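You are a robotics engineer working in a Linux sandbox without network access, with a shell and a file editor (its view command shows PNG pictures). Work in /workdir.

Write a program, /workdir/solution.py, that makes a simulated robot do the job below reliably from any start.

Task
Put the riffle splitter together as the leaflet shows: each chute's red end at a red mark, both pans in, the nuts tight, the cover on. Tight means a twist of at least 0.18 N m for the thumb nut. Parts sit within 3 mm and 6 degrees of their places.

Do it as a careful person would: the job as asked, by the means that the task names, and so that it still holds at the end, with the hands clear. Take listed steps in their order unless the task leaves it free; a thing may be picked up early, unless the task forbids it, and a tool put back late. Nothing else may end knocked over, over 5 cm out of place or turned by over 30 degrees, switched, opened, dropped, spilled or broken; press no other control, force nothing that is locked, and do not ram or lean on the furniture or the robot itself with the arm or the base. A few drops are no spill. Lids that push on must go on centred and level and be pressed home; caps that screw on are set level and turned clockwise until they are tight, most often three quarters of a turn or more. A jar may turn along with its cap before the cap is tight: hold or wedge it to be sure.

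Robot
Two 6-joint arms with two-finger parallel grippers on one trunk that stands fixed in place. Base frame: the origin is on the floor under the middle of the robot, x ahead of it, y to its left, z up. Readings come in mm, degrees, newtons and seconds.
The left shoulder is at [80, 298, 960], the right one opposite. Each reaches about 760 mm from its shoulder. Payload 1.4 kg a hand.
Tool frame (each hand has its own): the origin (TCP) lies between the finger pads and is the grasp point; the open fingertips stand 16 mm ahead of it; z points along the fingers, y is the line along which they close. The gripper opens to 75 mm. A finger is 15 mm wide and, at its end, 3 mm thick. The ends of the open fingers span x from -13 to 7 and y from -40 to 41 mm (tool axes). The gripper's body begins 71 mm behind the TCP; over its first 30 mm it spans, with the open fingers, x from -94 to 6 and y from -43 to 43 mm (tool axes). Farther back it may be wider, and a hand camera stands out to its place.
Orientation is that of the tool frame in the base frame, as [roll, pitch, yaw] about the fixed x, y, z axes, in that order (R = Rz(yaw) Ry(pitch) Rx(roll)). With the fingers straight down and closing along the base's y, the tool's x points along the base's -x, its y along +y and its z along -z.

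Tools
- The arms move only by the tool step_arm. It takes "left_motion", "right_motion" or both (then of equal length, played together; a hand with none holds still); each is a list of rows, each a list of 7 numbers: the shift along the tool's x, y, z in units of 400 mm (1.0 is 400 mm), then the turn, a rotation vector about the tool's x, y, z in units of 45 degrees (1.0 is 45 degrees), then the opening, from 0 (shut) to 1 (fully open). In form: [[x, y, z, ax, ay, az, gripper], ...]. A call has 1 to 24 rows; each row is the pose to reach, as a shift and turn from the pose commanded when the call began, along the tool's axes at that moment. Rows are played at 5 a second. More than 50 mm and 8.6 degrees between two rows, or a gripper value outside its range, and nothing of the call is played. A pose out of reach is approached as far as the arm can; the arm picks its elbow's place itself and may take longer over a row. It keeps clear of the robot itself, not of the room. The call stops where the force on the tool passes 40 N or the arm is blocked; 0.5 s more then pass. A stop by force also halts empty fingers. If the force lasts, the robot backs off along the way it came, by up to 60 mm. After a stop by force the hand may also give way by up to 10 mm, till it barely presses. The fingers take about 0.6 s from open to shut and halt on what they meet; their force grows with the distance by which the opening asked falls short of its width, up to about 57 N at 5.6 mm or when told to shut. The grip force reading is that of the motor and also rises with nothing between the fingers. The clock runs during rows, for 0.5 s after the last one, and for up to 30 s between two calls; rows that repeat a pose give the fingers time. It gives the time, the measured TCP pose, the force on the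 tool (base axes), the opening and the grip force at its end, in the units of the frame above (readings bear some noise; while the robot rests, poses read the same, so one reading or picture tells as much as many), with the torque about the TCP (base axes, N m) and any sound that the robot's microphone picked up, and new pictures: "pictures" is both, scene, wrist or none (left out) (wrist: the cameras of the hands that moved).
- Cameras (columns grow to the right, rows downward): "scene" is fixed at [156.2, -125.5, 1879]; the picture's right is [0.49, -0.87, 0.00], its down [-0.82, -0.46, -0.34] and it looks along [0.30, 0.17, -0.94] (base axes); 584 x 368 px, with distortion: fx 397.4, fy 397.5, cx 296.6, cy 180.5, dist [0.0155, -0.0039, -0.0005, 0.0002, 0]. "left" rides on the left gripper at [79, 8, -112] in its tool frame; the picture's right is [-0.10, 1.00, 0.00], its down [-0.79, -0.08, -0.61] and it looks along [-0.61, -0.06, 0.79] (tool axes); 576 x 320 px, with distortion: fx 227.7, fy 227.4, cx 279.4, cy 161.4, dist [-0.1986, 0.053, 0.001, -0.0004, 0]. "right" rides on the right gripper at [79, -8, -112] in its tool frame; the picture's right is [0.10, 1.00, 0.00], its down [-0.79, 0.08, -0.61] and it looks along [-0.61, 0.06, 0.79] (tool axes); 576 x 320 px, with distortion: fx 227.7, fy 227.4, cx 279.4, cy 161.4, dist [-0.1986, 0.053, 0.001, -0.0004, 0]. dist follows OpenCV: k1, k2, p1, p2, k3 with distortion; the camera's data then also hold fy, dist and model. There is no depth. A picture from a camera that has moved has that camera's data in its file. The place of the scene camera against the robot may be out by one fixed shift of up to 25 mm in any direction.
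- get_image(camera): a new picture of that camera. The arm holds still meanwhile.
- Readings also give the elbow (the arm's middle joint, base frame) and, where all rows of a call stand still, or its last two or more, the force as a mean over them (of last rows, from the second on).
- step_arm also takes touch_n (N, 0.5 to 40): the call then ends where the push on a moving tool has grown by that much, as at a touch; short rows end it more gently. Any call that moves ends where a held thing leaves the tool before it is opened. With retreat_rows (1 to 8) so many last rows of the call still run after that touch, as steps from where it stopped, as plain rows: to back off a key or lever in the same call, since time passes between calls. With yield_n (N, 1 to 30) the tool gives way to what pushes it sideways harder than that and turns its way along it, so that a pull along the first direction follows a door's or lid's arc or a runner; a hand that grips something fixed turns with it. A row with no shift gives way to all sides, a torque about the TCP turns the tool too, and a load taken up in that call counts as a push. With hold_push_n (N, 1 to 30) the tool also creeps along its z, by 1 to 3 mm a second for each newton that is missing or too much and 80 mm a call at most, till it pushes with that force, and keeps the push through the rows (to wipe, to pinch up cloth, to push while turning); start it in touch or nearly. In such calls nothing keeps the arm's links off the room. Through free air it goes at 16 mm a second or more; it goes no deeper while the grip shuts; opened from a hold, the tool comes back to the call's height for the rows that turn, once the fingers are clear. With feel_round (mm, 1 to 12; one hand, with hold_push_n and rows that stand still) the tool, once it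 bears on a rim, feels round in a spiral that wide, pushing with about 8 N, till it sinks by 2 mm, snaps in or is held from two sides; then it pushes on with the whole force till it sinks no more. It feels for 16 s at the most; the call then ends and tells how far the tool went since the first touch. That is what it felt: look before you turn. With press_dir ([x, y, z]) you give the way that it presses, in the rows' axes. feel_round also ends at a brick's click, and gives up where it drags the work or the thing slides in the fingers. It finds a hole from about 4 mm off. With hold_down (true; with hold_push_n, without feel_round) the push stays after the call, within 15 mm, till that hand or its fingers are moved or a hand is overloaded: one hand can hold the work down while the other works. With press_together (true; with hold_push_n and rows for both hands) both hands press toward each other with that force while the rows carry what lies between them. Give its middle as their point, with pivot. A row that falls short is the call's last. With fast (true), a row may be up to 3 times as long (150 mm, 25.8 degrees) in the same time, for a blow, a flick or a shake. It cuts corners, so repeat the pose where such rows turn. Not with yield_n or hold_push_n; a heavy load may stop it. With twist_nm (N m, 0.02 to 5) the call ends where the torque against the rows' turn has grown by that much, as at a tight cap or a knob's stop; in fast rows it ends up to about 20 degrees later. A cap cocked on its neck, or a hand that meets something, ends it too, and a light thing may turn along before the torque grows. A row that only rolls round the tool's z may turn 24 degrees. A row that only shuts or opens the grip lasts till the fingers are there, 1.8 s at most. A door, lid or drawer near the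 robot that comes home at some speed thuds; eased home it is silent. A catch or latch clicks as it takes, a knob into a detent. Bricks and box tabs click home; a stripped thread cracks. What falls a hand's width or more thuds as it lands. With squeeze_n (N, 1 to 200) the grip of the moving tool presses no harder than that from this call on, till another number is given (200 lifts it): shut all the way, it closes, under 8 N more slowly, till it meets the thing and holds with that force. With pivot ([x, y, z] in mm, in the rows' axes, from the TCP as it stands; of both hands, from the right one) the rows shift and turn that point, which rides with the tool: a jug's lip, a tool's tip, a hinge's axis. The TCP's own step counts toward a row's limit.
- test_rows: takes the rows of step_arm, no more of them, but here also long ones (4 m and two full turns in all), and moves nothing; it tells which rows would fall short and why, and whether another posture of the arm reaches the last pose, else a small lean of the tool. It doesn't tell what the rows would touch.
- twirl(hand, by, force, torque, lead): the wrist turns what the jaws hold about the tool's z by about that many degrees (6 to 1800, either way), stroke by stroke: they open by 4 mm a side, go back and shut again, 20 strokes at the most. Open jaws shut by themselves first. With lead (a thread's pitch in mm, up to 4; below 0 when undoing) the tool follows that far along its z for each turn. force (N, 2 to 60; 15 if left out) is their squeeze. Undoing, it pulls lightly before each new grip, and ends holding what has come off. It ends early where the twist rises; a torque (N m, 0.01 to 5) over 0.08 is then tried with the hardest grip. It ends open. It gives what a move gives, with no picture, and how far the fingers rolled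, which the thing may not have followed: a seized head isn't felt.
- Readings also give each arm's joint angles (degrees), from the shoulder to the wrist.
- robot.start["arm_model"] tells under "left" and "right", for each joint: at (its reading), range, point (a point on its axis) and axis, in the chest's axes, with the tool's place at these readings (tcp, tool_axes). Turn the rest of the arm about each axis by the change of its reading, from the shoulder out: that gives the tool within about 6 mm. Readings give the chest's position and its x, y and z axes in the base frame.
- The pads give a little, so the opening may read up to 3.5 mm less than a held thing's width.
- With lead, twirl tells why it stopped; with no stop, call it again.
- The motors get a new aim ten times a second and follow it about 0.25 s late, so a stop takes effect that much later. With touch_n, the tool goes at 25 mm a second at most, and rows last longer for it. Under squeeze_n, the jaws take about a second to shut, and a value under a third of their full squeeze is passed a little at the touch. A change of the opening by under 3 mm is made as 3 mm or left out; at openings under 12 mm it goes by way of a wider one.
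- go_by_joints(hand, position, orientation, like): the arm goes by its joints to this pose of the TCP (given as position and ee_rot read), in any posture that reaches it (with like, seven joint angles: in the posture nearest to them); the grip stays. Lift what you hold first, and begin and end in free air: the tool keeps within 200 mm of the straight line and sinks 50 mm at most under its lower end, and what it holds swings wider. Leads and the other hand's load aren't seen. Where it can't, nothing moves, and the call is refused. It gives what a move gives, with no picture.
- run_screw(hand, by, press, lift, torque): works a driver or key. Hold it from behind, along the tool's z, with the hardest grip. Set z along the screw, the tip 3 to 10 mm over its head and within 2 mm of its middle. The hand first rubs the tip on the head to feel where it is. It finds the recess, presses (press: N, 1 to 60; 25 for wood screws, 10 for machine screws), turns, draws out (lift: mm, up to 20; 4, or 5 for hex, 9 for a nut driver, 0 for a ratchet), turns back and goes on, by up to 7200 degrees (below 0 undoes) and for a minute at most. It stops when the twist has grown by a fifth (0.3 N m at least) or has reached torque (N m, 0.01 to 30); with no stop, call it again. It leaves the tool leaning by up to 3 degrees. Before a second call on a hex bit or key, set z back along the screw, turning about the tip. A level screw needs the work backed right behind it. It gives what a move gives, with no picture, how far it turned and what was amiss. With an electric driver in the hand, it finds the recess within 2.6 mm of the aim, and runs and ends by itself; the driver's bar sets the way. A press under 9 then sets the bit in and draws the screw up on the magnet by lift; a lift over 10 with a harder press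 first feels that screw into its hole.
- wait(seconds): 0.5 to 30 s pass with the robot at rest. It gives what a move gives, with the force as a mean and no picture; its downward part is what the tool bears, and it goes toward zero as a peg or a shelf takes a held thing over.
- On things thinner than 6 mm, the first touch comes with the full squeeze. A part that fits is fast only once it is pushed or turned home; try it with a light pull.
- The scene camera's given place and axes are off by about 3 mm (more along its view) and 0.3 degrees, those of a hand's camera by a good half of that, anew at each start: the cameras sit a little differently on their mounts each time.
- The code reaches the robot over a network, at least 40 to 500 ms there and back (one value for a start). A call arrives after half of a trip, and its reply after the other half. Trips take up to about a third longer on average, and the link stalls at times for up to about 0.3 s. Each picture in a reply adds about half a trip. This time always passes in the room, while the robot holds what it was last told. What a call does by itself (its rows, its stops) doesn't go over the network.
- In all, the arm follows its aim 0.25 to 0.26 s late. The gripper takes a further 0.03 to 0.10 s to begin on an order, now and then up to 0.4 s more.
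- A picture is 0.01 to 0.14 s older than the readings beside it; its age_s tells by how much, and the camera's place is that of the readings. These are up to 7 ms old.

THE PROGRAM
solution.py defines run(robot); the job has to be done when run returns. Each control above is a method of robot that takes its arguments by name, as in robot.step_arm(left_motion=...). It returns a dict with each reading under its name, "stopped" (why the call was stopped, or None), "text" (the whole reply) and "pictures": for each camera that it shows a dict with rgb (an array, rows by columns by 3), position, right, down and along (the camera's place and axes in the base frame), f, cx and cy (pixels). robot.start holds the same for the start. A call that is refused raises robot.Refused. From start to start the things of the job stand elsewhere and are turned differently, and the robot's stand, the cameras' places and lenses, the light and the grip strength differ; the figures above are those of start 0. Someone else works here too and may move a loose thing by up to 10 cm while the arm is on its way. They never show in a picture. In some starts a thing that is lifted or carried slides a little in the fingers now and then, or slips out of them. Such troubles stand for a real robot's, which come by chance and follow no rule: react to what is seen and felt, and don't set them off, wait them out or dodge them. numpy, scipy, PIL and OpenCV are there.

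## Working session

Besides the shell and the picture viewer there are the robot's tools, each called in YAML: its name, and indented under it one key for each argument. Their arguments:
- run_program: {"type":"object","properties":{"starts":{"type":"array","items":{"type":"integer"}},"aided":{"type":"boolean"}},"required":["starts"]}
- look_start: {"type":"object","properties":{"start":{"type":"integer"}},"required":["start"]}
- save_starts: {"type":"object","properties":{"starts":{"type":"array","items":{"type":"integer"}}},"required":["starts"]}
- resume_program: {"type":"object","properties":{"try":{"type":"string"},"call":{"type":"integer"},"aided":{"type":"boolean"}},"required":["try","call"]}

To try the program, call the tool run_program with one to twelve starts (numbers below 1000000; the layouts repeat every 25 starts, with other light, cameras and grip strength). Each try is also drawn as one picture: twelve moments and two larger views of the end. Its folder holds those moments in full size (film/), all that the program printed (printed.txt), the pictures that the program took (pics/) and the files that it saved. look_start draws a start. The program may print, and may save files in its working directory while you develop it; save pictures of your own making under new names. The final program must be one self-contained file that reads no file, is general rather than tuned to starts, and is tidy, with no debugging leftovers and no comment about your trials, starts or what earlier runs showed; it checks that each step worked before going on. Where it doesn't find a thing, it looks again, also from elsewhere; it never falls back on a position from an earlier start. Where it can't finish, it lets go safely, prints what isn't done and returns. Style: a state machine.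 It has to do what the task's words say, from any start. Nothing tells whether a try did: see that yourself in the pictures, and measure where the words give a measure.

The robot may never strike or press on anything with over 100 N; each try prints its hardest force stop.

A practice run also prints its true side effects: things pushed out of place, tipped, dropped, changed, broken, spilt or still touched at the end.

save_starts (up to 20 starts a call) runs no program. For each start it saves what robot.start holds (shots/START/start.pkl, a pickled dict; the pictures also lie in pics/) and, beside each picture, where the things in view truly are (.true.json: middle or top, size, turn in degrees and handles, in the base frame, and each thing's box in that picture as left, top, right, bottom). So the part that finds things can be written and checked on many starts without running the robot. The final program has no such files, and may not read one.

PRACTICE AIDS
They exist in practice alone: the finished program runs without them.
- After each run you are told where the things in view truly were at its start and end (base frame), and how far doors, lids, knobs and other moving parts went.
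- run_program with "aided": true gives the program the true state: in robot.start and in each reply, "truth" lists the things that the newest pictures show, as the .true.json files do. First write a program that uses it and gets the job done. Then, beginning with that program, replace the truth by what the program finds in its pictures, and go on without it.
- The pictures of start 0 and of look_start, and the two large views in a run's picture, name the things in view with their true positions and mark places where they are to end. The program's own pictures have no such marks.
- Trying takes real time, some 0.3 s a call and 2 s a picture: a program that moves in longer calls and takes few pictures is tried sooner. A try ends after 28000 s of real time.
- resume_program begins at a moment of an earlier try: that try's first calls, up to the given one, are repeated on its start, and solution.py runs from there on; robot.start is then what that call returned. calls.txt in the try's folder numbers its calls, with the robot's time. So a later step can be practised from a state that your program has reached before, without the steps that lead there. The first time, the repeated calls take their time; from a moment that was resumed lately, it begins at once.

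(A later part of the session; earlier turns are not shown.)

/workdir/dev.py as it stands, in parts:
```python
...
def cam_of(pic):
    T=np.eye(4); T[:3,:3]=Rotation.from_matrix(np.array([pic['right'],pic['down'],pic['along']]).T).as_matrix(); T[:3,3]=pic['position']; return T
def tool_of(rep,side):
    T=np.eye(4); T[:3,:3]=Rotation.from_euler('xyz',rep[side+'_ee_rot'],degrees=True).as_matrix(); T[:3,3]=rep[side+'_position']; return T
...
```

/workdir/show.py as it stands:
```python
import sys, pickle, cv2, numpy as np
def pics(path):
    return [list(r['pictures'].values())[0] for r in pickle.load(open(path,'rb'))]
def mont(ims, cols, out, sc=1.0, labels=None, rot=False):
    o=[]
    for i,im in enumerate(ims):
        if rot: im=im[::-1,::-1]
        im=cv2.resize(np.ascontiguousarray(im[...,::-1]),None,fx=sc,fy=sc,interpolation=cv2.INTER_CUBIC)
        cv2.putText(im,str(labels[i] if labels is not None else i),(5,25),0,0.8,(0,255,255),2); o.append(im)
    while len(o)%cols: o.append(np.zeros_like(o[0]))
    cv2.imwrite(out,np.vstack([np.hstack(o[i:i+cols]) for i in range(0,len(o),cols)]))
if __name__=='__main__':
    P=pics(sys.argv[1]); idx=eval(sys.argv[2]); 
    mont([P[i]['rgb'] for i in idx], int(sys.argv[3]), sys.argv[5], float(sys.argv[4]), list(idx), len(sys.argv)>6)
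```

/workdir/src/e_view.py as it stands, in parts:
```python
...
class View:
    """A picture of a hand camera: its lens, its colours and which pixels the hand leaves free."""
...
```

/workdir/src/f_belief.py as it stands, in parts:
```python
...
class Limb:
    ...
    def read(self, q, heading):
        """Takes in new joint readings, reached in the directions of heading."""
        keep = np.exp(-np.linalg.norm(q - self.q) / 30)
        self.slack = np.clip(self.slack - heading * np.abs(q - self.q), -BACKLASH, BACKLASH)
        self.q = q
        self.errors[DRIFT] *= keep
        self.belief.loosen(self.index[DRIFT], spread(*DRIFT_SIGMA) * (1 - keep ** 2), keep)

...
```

run_program:
  starts: [25,29]

```text
start 25: the program ran to its end; ended at 185 s after 86 calls; force stops 0; side effects: none; picture: runs/009_start25/film.png
truly, at the start (base frame, mm): splitter frame middle [513.0, 34.0, 805.0], turned -92.0 degrees; chute middle [364.0, 160.0, 765.0], turned 175.0 degrees; chute middle [380.0, 222.0, 765.0], turned 85.0 degrees; chute middle [379.0, 289.0, 765.0], turned 72.0 degrees; chute middle [384.0, 345.0, 765.0], turned -109.0 degrees; chute middle [411.0, 417.0, 765.0], turned 94.0 degrees; chute middle [481.0, 234.0, 765.0], turned -176.0 degrees; chute middle [478.0, 283.0, 765.0], turned 90.0 degrees; chute middle [454.0, 326.0, 765.0], turned -119.0 degrees; chute middle [475.0, 378.0, 765.0], turned -83.0 degrees; chute middle [457.0, 470.0, 765.0], turned 115.0 degrees; catch pan middle [551.0, 309.0, 761.0], turned -91.0 degrees; catch pan middle [698.0, 376.0, 761.0], turned -119.0 degrees; hopper middle [422.0, -292.0, 763.0], turned 91.0 degrees; dust cover middle [564.0, -236.0, 756.0], turned -91.0 degrees; thumb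 nut middle [672.0, -215.0, 748.0], turned 116.0 degrees
truly, at the end (base frame, mm): splitter frame middle [513.0, 34.0, 805.0], turned -92.0 degrees; chute middle [364.0, 160.0, 765.0], turned 175.0 degrees; chute middle [380.0, 222.0, 765.0], turned 85.0 degrees; chute middle [379.0, 289.0, 765.0], turned 72.0 degrees; chute middle [384.0, 345.0, 765.0], turned -109.0 degrees; chute middle [411.0, 417.0, 765.0], turned 94.0 degrees; chute middle [481.0, 234.0, 765.0], turned -176.0 degrees; chute middle [478.0, 283.0, 765.0], turned 90.0 degrees; chute middle [454.0, 326.0, 765.0], turned -119.0 degrees; chute middle [475.0, 378.0, 765.0], turned -83.0 degrees; chute middle [457.0, 470.0, 765.0], turned 115.0 degrees; catch pan middle [551.0, 309.0, 761.0], turned -91.0 degrees; catch pan middle [698.0, 376.0, 761.0], turned -119.0 degrees; hopper middle [422.0, -292.0, 763.0], turned 91.0 degrees; dust cover middle [564.0, -236.0, 756.0], turned -91.0 degrees; thumb nut middle [672.0, -215.0, 748.0], turned 116.0 degrees

start 29: the program ran to its end; ended at 196 s after 86 calls; force stops 0; side effects: none; picture: runs/009_start29/film.png
truly, at the start (base frame, mm): splitter frame middle [561.0, -16.0, 805.0], turned -92.0 degrees; chute middle [414.0, 136.0, 765.0], turned -163.0 degrees; chute middle [435.0, 227.0, 765.0], turned 80.0 degrees; chute middle [449.0, 319.0, 765.0], turned 80.0 degrees; chute middle [392.0, 296.0, 765.0], turned -168.0 degrees; chute middle [419.0, 471.0, 765.0], turned -164.0 degrees; chute middle [514.0, 176.0, 765.0], turned 22.0 degrees; chute middle [535.0, 245.0, 765.0], turned 87.0 degrees; chute middle [528.0, 281.0, 765.0], turned -90.0 degrees; chute middle [527.0, 344.0, 765.0], turned -86.0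 degrees; chute middle [536.0, 414.0, 765.0], turned 149.0 degrees; catch pan middle [621.0, 284.0, 761.0], turned -80.0 degrees; catch pan middle [732.0, 314.0, 761.0], turned -97.0 degrees; hopper middle [470.0, -356.0, 763.0], turned -85.0 degrees; dust cover middle [593.0, -320.0, 756.0], turned -90.0 degrees; thumb nut middle [673.0, -209.0, 748.0], turned 166.0 degrees
truly, at the end (base frame, mm): splitter frame middle [561.0, -16.0, 805.0], turned -92.0 degrees; chute middle [414.0, 136.0, 765.0], turned -163.0 degrees; chute middle [435.0, 227.0, 765.0], turned 80.0 degrees; chute middle [449.0, 319.0, 765.0], turned 80.0 degrees; chute middle [392.0, 296.0, 765.0], turned -168.0 degrees; chute middle [419.0, 471.0, 765.0], turned -164.0 degrees; chute middle [514.0, 176.0, 765.0], turned 22.0 degrees; chute middle [535.0, 245.0, 765.0], turned 87.0 degrees; chute middle [528.0, 281.0, 765.0], turned -90.0 degrees; chute middle [527.0, 344.0, 765.0], turned -86.0 degrees; chute middle [536.0, 414.0, 765.0], turned 149.0 degrees; catch pan middle [621.0, 284.0, 761.0], turned -80.0 degrees; catch pan middle [732.0, 314.0, 761.0], turned -97.0 degrees; hopper middle [470.0, -356.0, 763.0], turned -85.0 degrees; dust cover middle [593.0, -320.0, 756.0], turned -90.0 degrees; thumb nut middle [673.0, -209.0, 748.0], turned 166.0 degrees
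```

```bash
cd /workdir; cat > t10.py <<'E'
exec(open('dev.py').read())
for st in (25,29):
    L=pickle.load(open(f'runs/009_start{st}/log.pkl','rb'))
    for c in (400,500):
      for pace in (4,8,16):
        R=[l for l in L if l[0]==c and l[1]==pace]
        e=np.array([(l[5]-l[4]) for l in R]); h=np.array([l[7] for l in R]); g=np.array([l[8] for l in R])
        print(st,c,pace,'bias',e.mean(0),'over',(e*h).mean(0),'sd',(e-e.mean(0)-h*(e*h).mean(0)).std(0),'xyz rms',np.sqrt((g**2).mean(0))[:3])
for l in L[:14]: print(l[4]-l[3],l[5]-l[4])
E
python3 t10.py
```

```text
25 400 4 bias [-0.06  0.02  0.2   0.    0.05 -0.  ] over [-0.    0.06  0.07  0.26  0.12  0.  ] sd [0.1  0.18 0.25 0.17 0.11 0.16] xyz rms [1.75 1.79 1.19]
25 400 8 bias [-0.06  0.11  0.09 -0.04  0.05  0.01] over [0.   0.03 0.11 0.24 0.16 0.  ] sd [0.07 0.25 0.27 0.24 0.09 0.2 ] xyz rms [1.16 1.65 1.47]
25 400 16 bias [ 0.02 -0.08  0.41 -0.14 -0.01  0.1 ] over [ 0.06  0.1   0.19  0.21  0.13 -0.05] sd [0.1  0.19 0.28 0.23 0.14 0.21] xyz rms [2.14 1.36 1.45]
25 500 4 bias [-0.    0.18  0.12  0.    0.05  0.04] over [-0.   -0.21  0.07  0.05  0.07  0.03] sd [0.07 0.22 0.44 0.37 0.12 0.15] xyz rms [1.46 1.8  3.37]
25 500 8 bias [-0.03  0.01  0.44 -0.18 -0.03  0.04] over [ 0.04 -0.46 -0.36 -0.12  0.13  0.06] sd [0.09 0.16 0.52 0.38 0.14 0.11] xyz rms [1.44 1.54 3.55]
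25 500 16 bias [-0.02 -0.01  0.39 -0.25 -0.02  0.01] over [ 0.07 -0.3   0.09 -0.17  0.12  0.02] sd [0.1  0.29 0.52 0.51 0.18 0.19] xyz rms [1.68 1.91 4.2 ]
29 400 4 bias [-0.07  0.15  0.08  0.09 -0.05 -0.04] over [-0.1   0.06  0.06  0.29 -0.01  0.03] sd [0.11 0.15 0.21 0.18 0.13 0.1 ] xyz rms [1.23 2.4  1.3 ]
29 400 8 bias [-0.07  0.13  0.1   0.1  -0.02 -0.02] over [-0.1  -0.01 -0.02  0.09  0.01  0.13] sd [0.11 0.14 0.18 0.19 0.14 0.16] xyz rms [1.31 2.25 1.23]
29 400 16 bias [-0.1   0.13  0.06  0.11 -0.05  0.07] over [-0.13  0.16  0.05  0.07  0.02  0.  ] sd [0.08 0.16 0.27 0.17 0.11 0.15] xyz rms [1.55 2.34 1.51]
29 500 4 bias [-0.12  0.08  0.31 -0.05 -0.11 -0.03] over [-0.1  -0.17  0.13  0.   -0.05  0.19] sd [0.07 0.21 0.28 0.25 0.14 0.11] xyz rms [1.49 2.7  3.19]
29 500 8 bias [-0.14  0.08  0.31 -0.05 -0.15 -0.01] over [-0.12 -0.37 -0.29 -0.16 -0.04  0.1 ] sd [0.11 0.22 0.38 0.34 0.14 0.16] xyz rms [1.49 2.39 3.31]
29 500 16 bias [-0.05  0.1   0.17  0.18 -0.22  0.06] over [-0.04 -0.14 -0.09 -0.33 -0.01  0.07] sd [0.08 0.32 0.53 0.46 0.13 0.1 ] xyz rms [2.41 2.55 3.45]
[-0.66 -2.01 -0.47  1.46  1.9  -1.48] [-0.04  0.18 -0.28  0.51 -0.04 -0.02]
[ 0.24  5.54 -0.81 -3.8  -3.73  1.09] [ 0.07  0.06  0.21 -0.29  0.2   0.13]
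[-0.3  -7.78  3.07  2.48  1.46 -1.13] [-0.07  0.27 -0.12  0.54 -0.17 -0.05]
[ 1.73  3.29  3.85 -6.4  -0.07  4.16] [-0.12  0.27  0.3  -0.27 -0.1  -0.05]
[ -2.06  -0.08 -10.11   8.59  -0.15  -2.24] [-0.07  0.14  0.15  0.16 -0.29 -0.09]
[ 3.56  2.3   5.33 -5.92  2.27  3.29] [-0.28 -0.12  0.58 -0.51 -0.23 -0.1 ]
[-2.29 -6.19 -0.06  5.94 -2.63 -2.57] [ 0.15  0.05  0.14  0.1   0.09 -0.07]
[ 1.33  2.93 -6.01  2.45  1.64  1.06] [-0.33  0.24 -0.08  0.51 -0.06 -0.17]
[ -1.1   -1.05  11.67 -12.35   1.41  -1.26] [-0.    0.01  0.32 -0.12  0.01 -0.16]
[  3.16   0.02 -10.61  13.12   0.03   2.11] [-0.31  0.39 -0.21  0.5   0.03  0.07]
[ 0.71  3.21  5.23 -9.29 -0.61 -0.48] [-0.27  0.43 -0.08 -0.04 -0.13  0.01]
[-2.02 -6.89 -0.88  4.85  1.18 -1.87] [ 0.03 -0.   -0.02  0.03 -0.11 -0.25]
[-1.71  8.62 -2.73 -4.43 -3.64  0.98] [ 0.1   0.1   0.15 -0.21 -0.02  0.03]
[-1.53 -2.98 -4.94  8.39  0.3  -4.14] [0.1  0.15 0.13 0.31 0.11 0.11]
```

```bash
cd /workdir; cat > t11.py <<'E'
exec(open('dev.py').read())
from show import mont
o=[]
for st in (0,3,6,9,13,18,21,22):
    r=pickle.load(open(f'shots/{st}/start.pkl','rb'))
    side='left' if st%2==0 else 'right'
    v=View(r['pictures'][side],inv(tool_of(r,side))@cam_of(r['pictures'][side]),75)
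    c=cv2.GaussianBlur(v.rgb,(0,0),1.0); s=c.sum(-1)+15; R,G,Bl=c.transpose(2,0,1)
    warm=(R-Bl)/s; red=(R-np.maximum(G,Bl))/s
    h=cv2.applyColorMap(np.clip(128+warm*500,0,255).astype(np.uint8),cv2.COLORMAP_TURBO)[...,::-1]
    h2=cv2.applyColorMap(np.clip(128+red*300,0,255).astype(np.uint8),cv2.COLORMAP_TURBO)[...,::-1]
    o+=[v.rgb.clip(0,255).astype(np.uint8),h,h2]
    print(st,np.percentile(warm[(red>.04)&(red<.2)],[10,50,90]),np.percentile(red[(warm>.08)],[10,50,90,99,99.8]))
mont(o[:12]+o[15:21],3,'tmp/a.png',1,None,True)
E
python3 t11.py
```

```text
0 [0.11 0.18 0.2 ] [0.06 0.1  0.12 0.21 0.39]
3 [0.11 0.18 0.19] [0.08 0.1  0.11 0.13 0.26]
6 [0.13 0.16 0.19] [0.05 0.07 0.11 0.13 0.29]
9 [0.09 0.19 0.21] [0.08 0.11 0.12 0.14 0.3 ]
13 [0.11 0.19 0.21] [0.07 0.11 0.12 0.16 0.35]
18 [0.12 0.19 0.21] [0.07 0.11 0.12 0.24 0.44]
21 [0.11 0.2  0.21] [0.07 0.11 0.12 0.19 0.39]
22 [0.12 0.18 0.2 ] [0.06 0.1  0.11 0.17 0.35]
```

View /workdir/tmp/a.png

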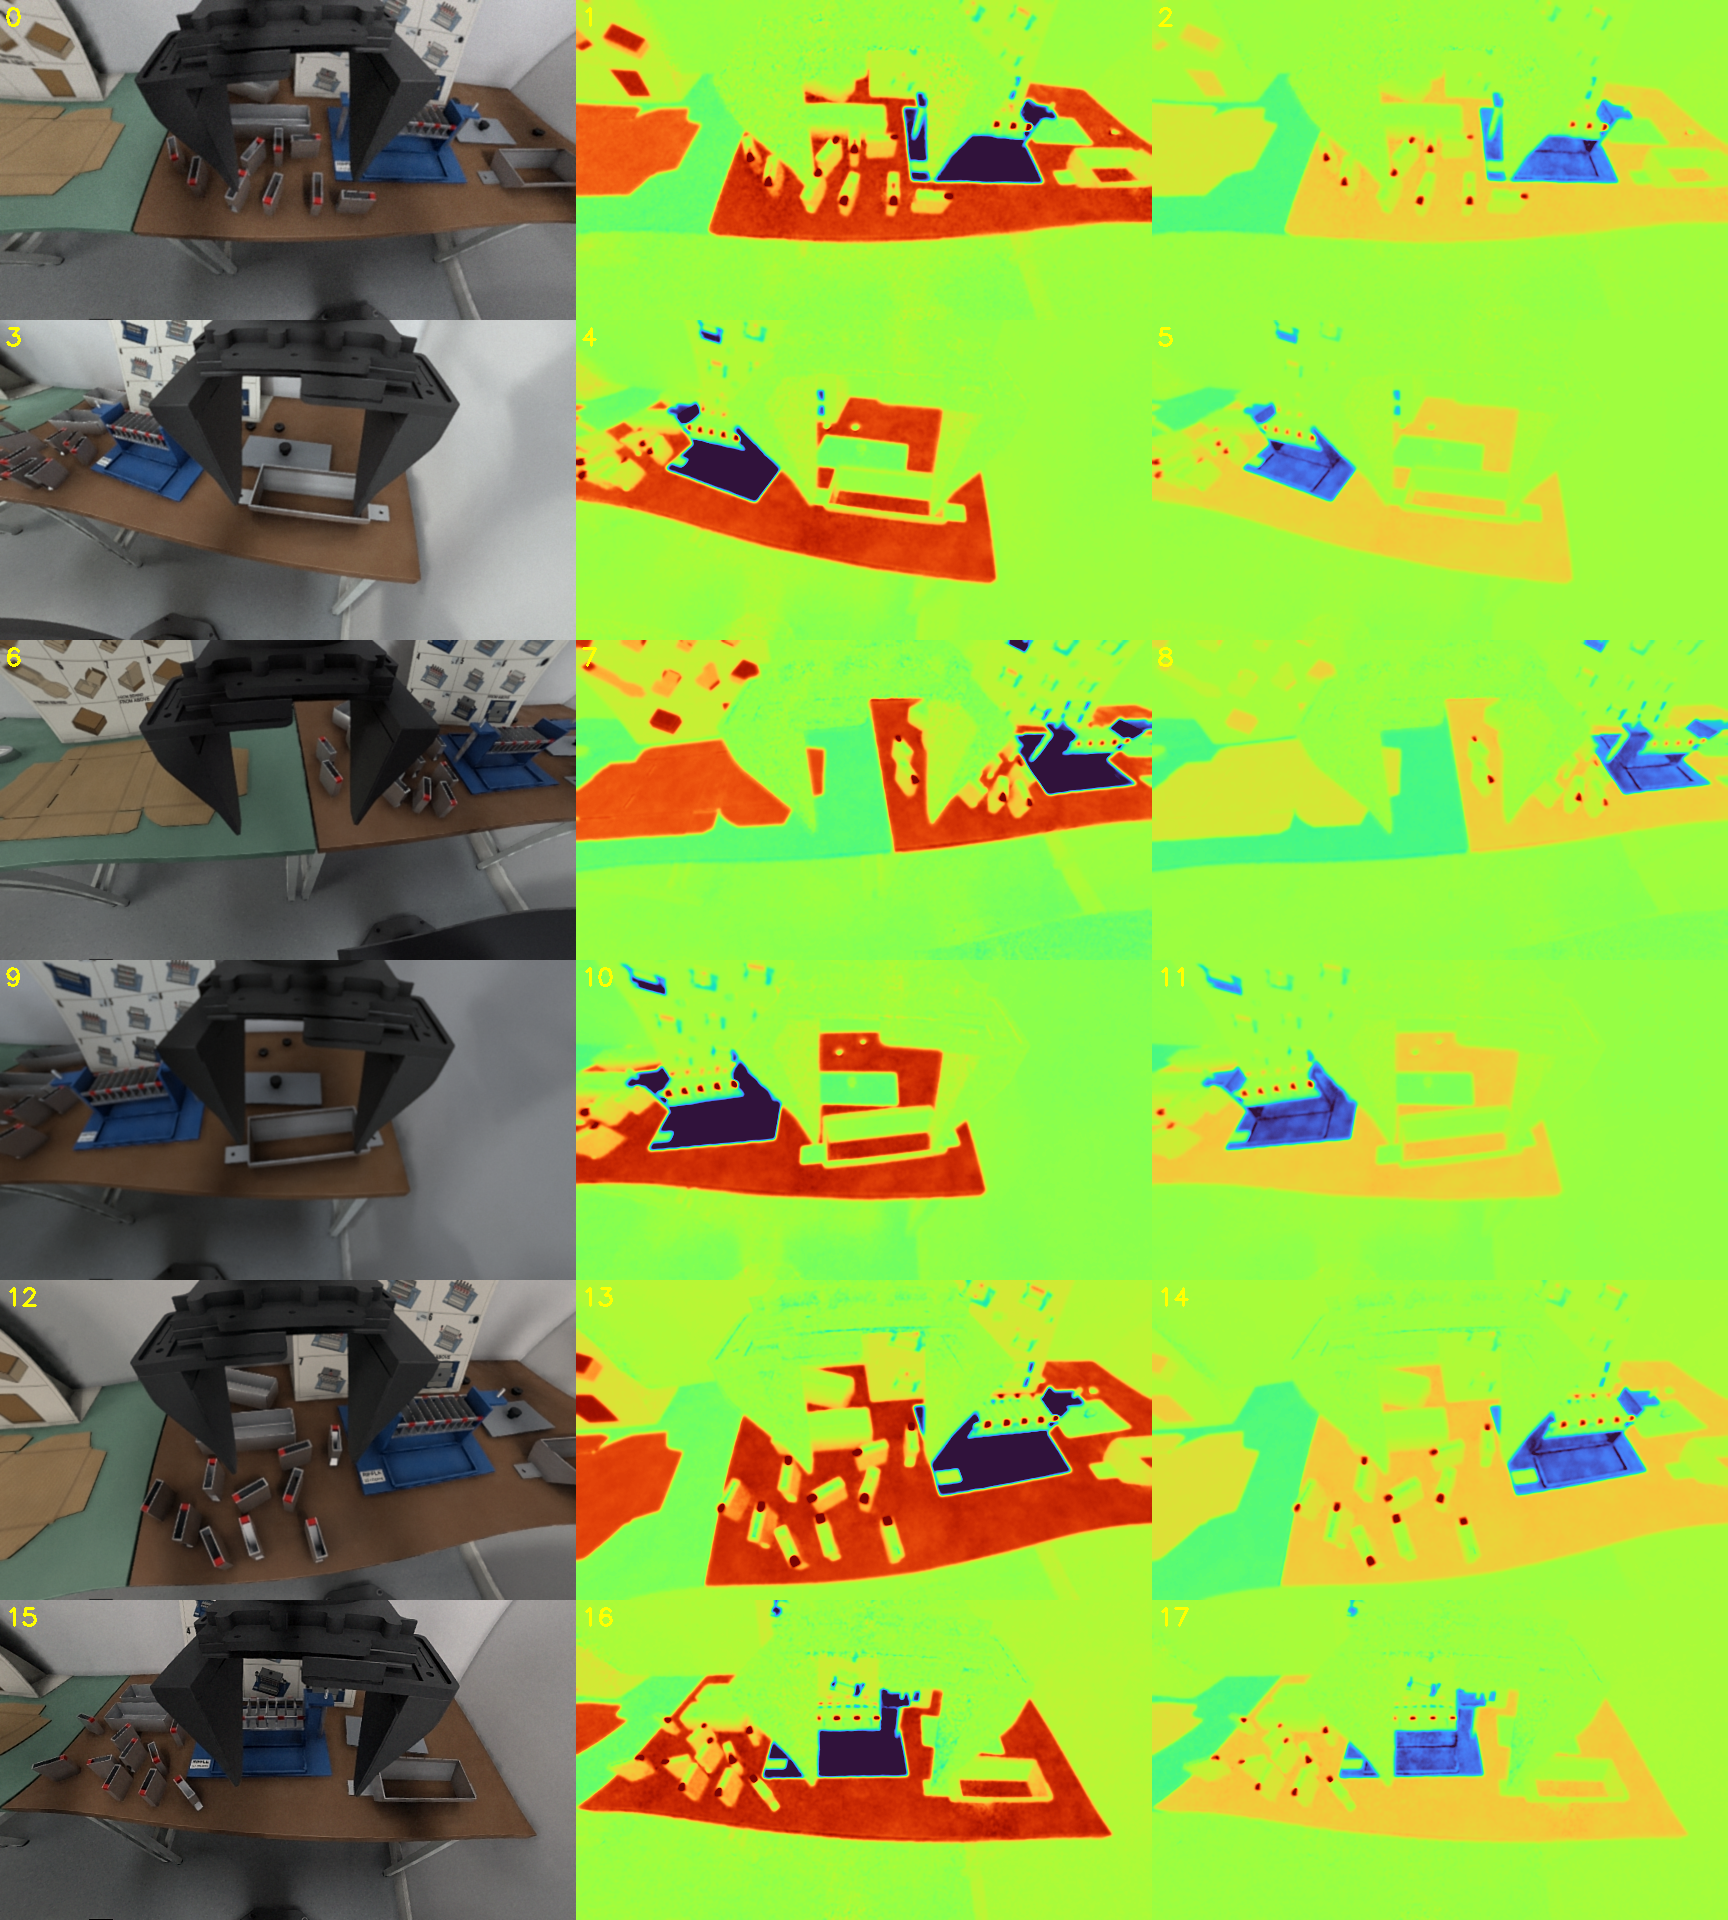

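```bash
cd /workdir; ls; wc -l src/*.py *.py; cat src/a_geo.py src/b_shape.py
```

```text
__pycache__
ba0.py
bundle.py
dev.py
explib.py
k0.py
k1.py
k2.py
pics
runs
shots
show.py
solution.py
src
start0
t1.py
t10.py
t11.py
t2.py
t3.py
t4.py
t5.py
t6.py
t7.py
t8.py
t9.py
tmp
vis0.py
zoom.py
  102 src/a_geo.py
  133 src/b_shape.py
   98 src/c_parts.py
   55 src/d_kin.py
   79 src/e_view.py
  215 src/f_belief.py
   94 src/h_arm.py
   39 ba0.py
   73 bundle.py
   48 dev.py
  107 explib.py
   30 k0.py
   12 k1.py
   19 k2.py
   14 show.py
   13 solution.py
   10 t1.py
    9 t10.py
   14 t11.py
   15 t2.py
   16 t3.py
   14 t4.py
    7 t5.py
   24 t6.py
   19 t7.py
    7 t8.py
   33 t9.py
   15 vis0.py
   10 zoom.py
 1324 total
import cv2
import numpy as np
from scipy.linalg import block_diag
from scipy.ndimage import gaussian_filter1d
from scipy.spatial.transform import Rotation

# ---------------------------------------------------------------- geometry
# Lengths are in mm, angles in degrees; a pose is a 4 x 4 matrix.

EX, EY, EZ = np.eye(3)


def unit(v):
    v = np.asarray(v, float)
    return v / np.maximum(np.linalg.norm(v, axis=-1, keepdims=True), 1e-9)


def shift(x=0.0, y=0.0, z=0.0):
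    T = np.eye(4)
    T[:3, 3] = x, y, z
    return T


def turn(vector):
    T = np.eye(4)
    T[:3, :3] = cv2.Rodrigues(np.radians(np.asarray(vector, float)))[0]
    return T


def rx(angle):
    return turn(EX * angle)


def ry(angle):
    return turn(EY * angle)


def rz(angle):
    return turn(EZ * angle)


def inv(T):
    U = np.eye(4)
    U[:3, :3] = T[:3, :3].T
    U[:3, 3] = -T[:3, :3].T @ T[:3, 3]
    return U


def apply(T, points):
    return np.asarray(points, float) @ T[:3, :3].T + T[:3, 3]


def rotvec(T):
    return Rotation.from_matrix(T[:3, :3]).as_rotvec(degrees=True)


def nudge(T, d):
    """T shifted by d[:3] and turned about its own origin by d[3:], both along the outer axes."""
    U = turn(d[3:]) @ T
    U[:3, 3] = T[:3, 3] + d[:3]
    return U


def gap(A, B):
    """The nudge that takes A to B."""
    return np.r_[B[:3, 3] - A[:3, 3], rotvec(B @ inv(A))]


def yaw_of(T):
    return float(np.degrees(np.arctan2(T[1, 0] - T[0, 1], T[0, 0] + T[1, 1])))


def tilt_of(T):
    return float(np.degrees(np.arccos(np.clip(T[2, 2], -1, 1))))


def wrap(angle, period=360.0):
    return (angle + period / 2) % period - period / 2


def flat(x, y, z, yaw):
    return shift(x, y, z) @ rz(yaw)


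def skew(v):
    return np.array([[0, -v[2], v[1]], [v[2], 0, -v[0]], [-v[1], v[0], 0.0]])


def lever(source, target):
    """Matrix that re-expresses a nudge about the point source as one about the point target."""
    M = np.eye(6)
    M[:3, 3:] = -skew(np.asarray(target) - source) * np.radians(1)
    return M


def spread(*sigmas):
    return np.diag(np.square(np.array(sigmas, float)))

def corners_of(xs, ys, zs):
    return np.array([(x, y, z) for x in xs for y in ys for z in zs], float)



# ---------------------------------------------------------------- shapes

NOTHING, BLUE, RED, STEEL, BLACK, BENCH = range(6)      # materials
HUE, REDNESS, DARK, RIDGE, LIGHT = range(5)             # what marks an edge in a picture
FACES = ((0, 3, 2, 1), (4, 5, 6, 7), (0, 1, 5, 4), (1, 2, 6, 5), (2, 3, 7, 6), (3, 0, 4, 7))
PLANES = 10
LOWER = 'lower'                                         # an outline without the top edges


class Shape:
    """Convex solids, and the edges and bright rims on them that a camera can follow."""

    def __init__(self):
        self.planes = np.zeros((0, PLANES, 4))
        self.materials = np.zeros(0, int)
        self.edges, self.rims, self.rods = [], [], []
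        self.skin = np.zeros((0, 3))

    def _solid(self, planes, material, skin):
        planes = planes + planes[:1] * (PLANES - len(planes))
        self.planes = np.concatenate([self.planes, [planes]])
        self.materials = np.append(self.materials, material)
        self.skin = np.vstack([self.skin, skin])
        self.middle = (self.skin.min(0) + self.skin.max(0)) / 2
        self.radius = np.linalg.norm(self.skin - self.middle, axis=1).max() + 1

    def block(self, corners, material, outline=True):
        """A solid with two four-cornered ends."""
        c = np.array(corners, float)
        planes, skin, sides = [], [], {}
        for face in FACES:
            p = c[list(face)]
            n = unit(np.cross(p[2] - p[0], p[3] - p[1]))
            n = n * np.sign(n @ (p.mean(0) - c.mean(0)))
            planes.append([*n, (p @ n).max()])
            u, v = np.meshgrid(*[np.linspace(0, 1, int(np.linalg.norm(p[k] - p[0]) / 9) + 2) for k in (1, 3)])
            u, v = u.reshape(-1, 1), v.reshape(-1, 1)
            skin.append((1 - v) * ((1 - u) * p[0] + u * p[1]) + v * ((1 - u) * p[3] + u * p[2]))
            for i, j in zip(face, face[1:] + face[:1]):
                sides.setdefault((min(i, j), max(i, j)), []).append(n)
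        self._solid(planes, material, np.unique(np.vstack(skin).round(), axis=0))
        if outline:
            self.edges += [(c[i], c[j], n[0], n[1], material) for (i, j), n in sides.items()
                           if outline != LOWER or i < 4]

    def box(self, xs, ys, zs, material, outline=True):
        ring = ((0, 0), (1, 0), (1, 1), (0, 1))
        self.block([(xs[i], ys[j], z) for z in zs for i, j in ring], material, outline)

    def rod(self, a, b, radius, material, outline=True):
        a, b = np.array(a, float), np.array(b, float)
        w = unit(b - a)
        u = unit(np.cross(w, EX if abs(w[0]) < 0.9 else EY))
        ring = [np.cos(t) * u + np.sin(t) * np.cross(w, u) for t in np.arange(8) * np.pi / 4]
        planes = [[*n, n @ a + radius * 0.97] for n in ring] + [[*w, w @ b], [*-w, -w @ a]]
        stops = np.linspace(a, b, int(np.linalg.norm(b - a) / 9) + 2)
        self._solid(planes, material, np.vstack([stops + radius * n for n in ring]))
        if outline:
            self.rods.append((a, b, radius, material))

    def tub(self, bottom, top, zs, wall, outline):
        """Four walls that lean outward; bottom and top are the outer half sizes."""
        ring = ((-1, -1), (1, -1), (1, 1), (-1, 1))
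        for s, t in zip(ring, ring[1:] + ring[:1]):
            self.block([(k[0] * (size[0] - inset), k[1] * (size[1] - inset), z)
                        for size, z in zip((bottom, top), zs)
                        for k, inset in ((s, 0), (t, 0), (t, wall), (s, wall))], STEEL, outline)

    def rim(self, a, b):
        """The bright top of a thin wall."""
        self.rims.append((np.array(a, float), np.array(b, float), np.cross(np.subtract(b, a), EZ), EZ, RIDGE))

    def rims_round(self, x, y, z):
        for k in (1, -1):
            self.rim((k * x, 4 - y, z), (k * x, y - 4, z))
            self.rim((4 - x, k * y, z), (x - 4, k * y, z))

    def mark(self, a, b, out, face):
        """The border of a red patch on a face."""
        self.rims.append((np.array(a, float), np.array(b, float), out, face, REDNESS))

    def outline(self, eye, spacing):
        """Points of the outline seen from eye, each with its tangent, outward way, material and fixed kind."""
        rows = []

        def line(a, b, out, material, kind=-1):
            length = np.linalg.norm(b - a)
            count = max(1, round(length / spacing))
            points = a + np.outer((np.arange(count) + 0.5) / count, b - a)
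            rows.append(np.hstack([points, np.tile([*(b - a) / length, *out, material, kind], (count, 1))]))

        for a, b, n, m, material in self.edges:
            if (n @ (eye - a) > 0) != (m @ (eye - a) > 0):
                line(a, b, n + m, material)
        for a, b, out, face, kind in self.rims:
            if face @ unit(eye - a) > 0.15:
                line(a, b, unit(out), STEEL, kind)
        for a, b, radius, material in self.rods:
            w = unit(b - a)
            toward = eye - a - w * (w @ (eye - a))
            u = unit(toward)
            v = np.cross(w, u)
            graze = np.arccos(min(radius / np.linalg.norm(toward), 1))
            for t in (graze, -graze):
                n = np.cos(t) * u + np.sin(t) * v
                line(a + radius * n, b + radius * n, n, material)
            count = max(3, round(np.pi * radius / spacing * 1.5))
            for end, way in ((a, -w), (b, w)):
                arc = (-graze, graze) if way @ (eye - end) < 0 else (graze, 2 * np.pi - graze)
                for t in np.linspace(*arc, count + 2)[1:-1]:
                    n = np.cos(t) * u + np.sin(t) * v
                    rows.append([[*(end + radius * n), *np.cross(w, n), *(n + way), material, -1]])
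        rows = np.vstack(rows)
        return rows[:, :3], rows[:, 3:6], rows[:, 6:9], rows[:, 9].astype(int), rows[:, 10].astype(int)

    def cast(self, eye, rays):
        """Distance to the first solid along each ray, and its material."""
        normals = self.planes[..., :3].astype(np.float32)
        room = (self.planes[..., 3] - self.planes[..., :3] @ eye).astype(np.float32)
        rate = np.einsum('spk,rk->psr', normals, rays.astype(np.float32), optimize=True)
        t = room.T[..., None] / np.where(np.abs(rate) < 1e-7, np.float32(1e-7), rate)
        enter = np.where(rate < -1e-7, t, -np.inf).max(0)
        leave = np.where(rate < -1e-7, np.inf, t).min(0)
        enter[(enter > leave) | (enter < 0)] = np.inf
        distance = enter.min(0)
        return distance, np.where(np.isfinite(distance), self.materials[enter.argmin(0)], NOTHING)

    def distance(self, points):
        """How far each point is at least from the solids; negative inside."""
        over = np.einsum('spk,rk->psr', self.planes[..., :3], points, optimize=True)
        return (over - self.planes[..., 3].T[..., None]).max(0).min(0)
```

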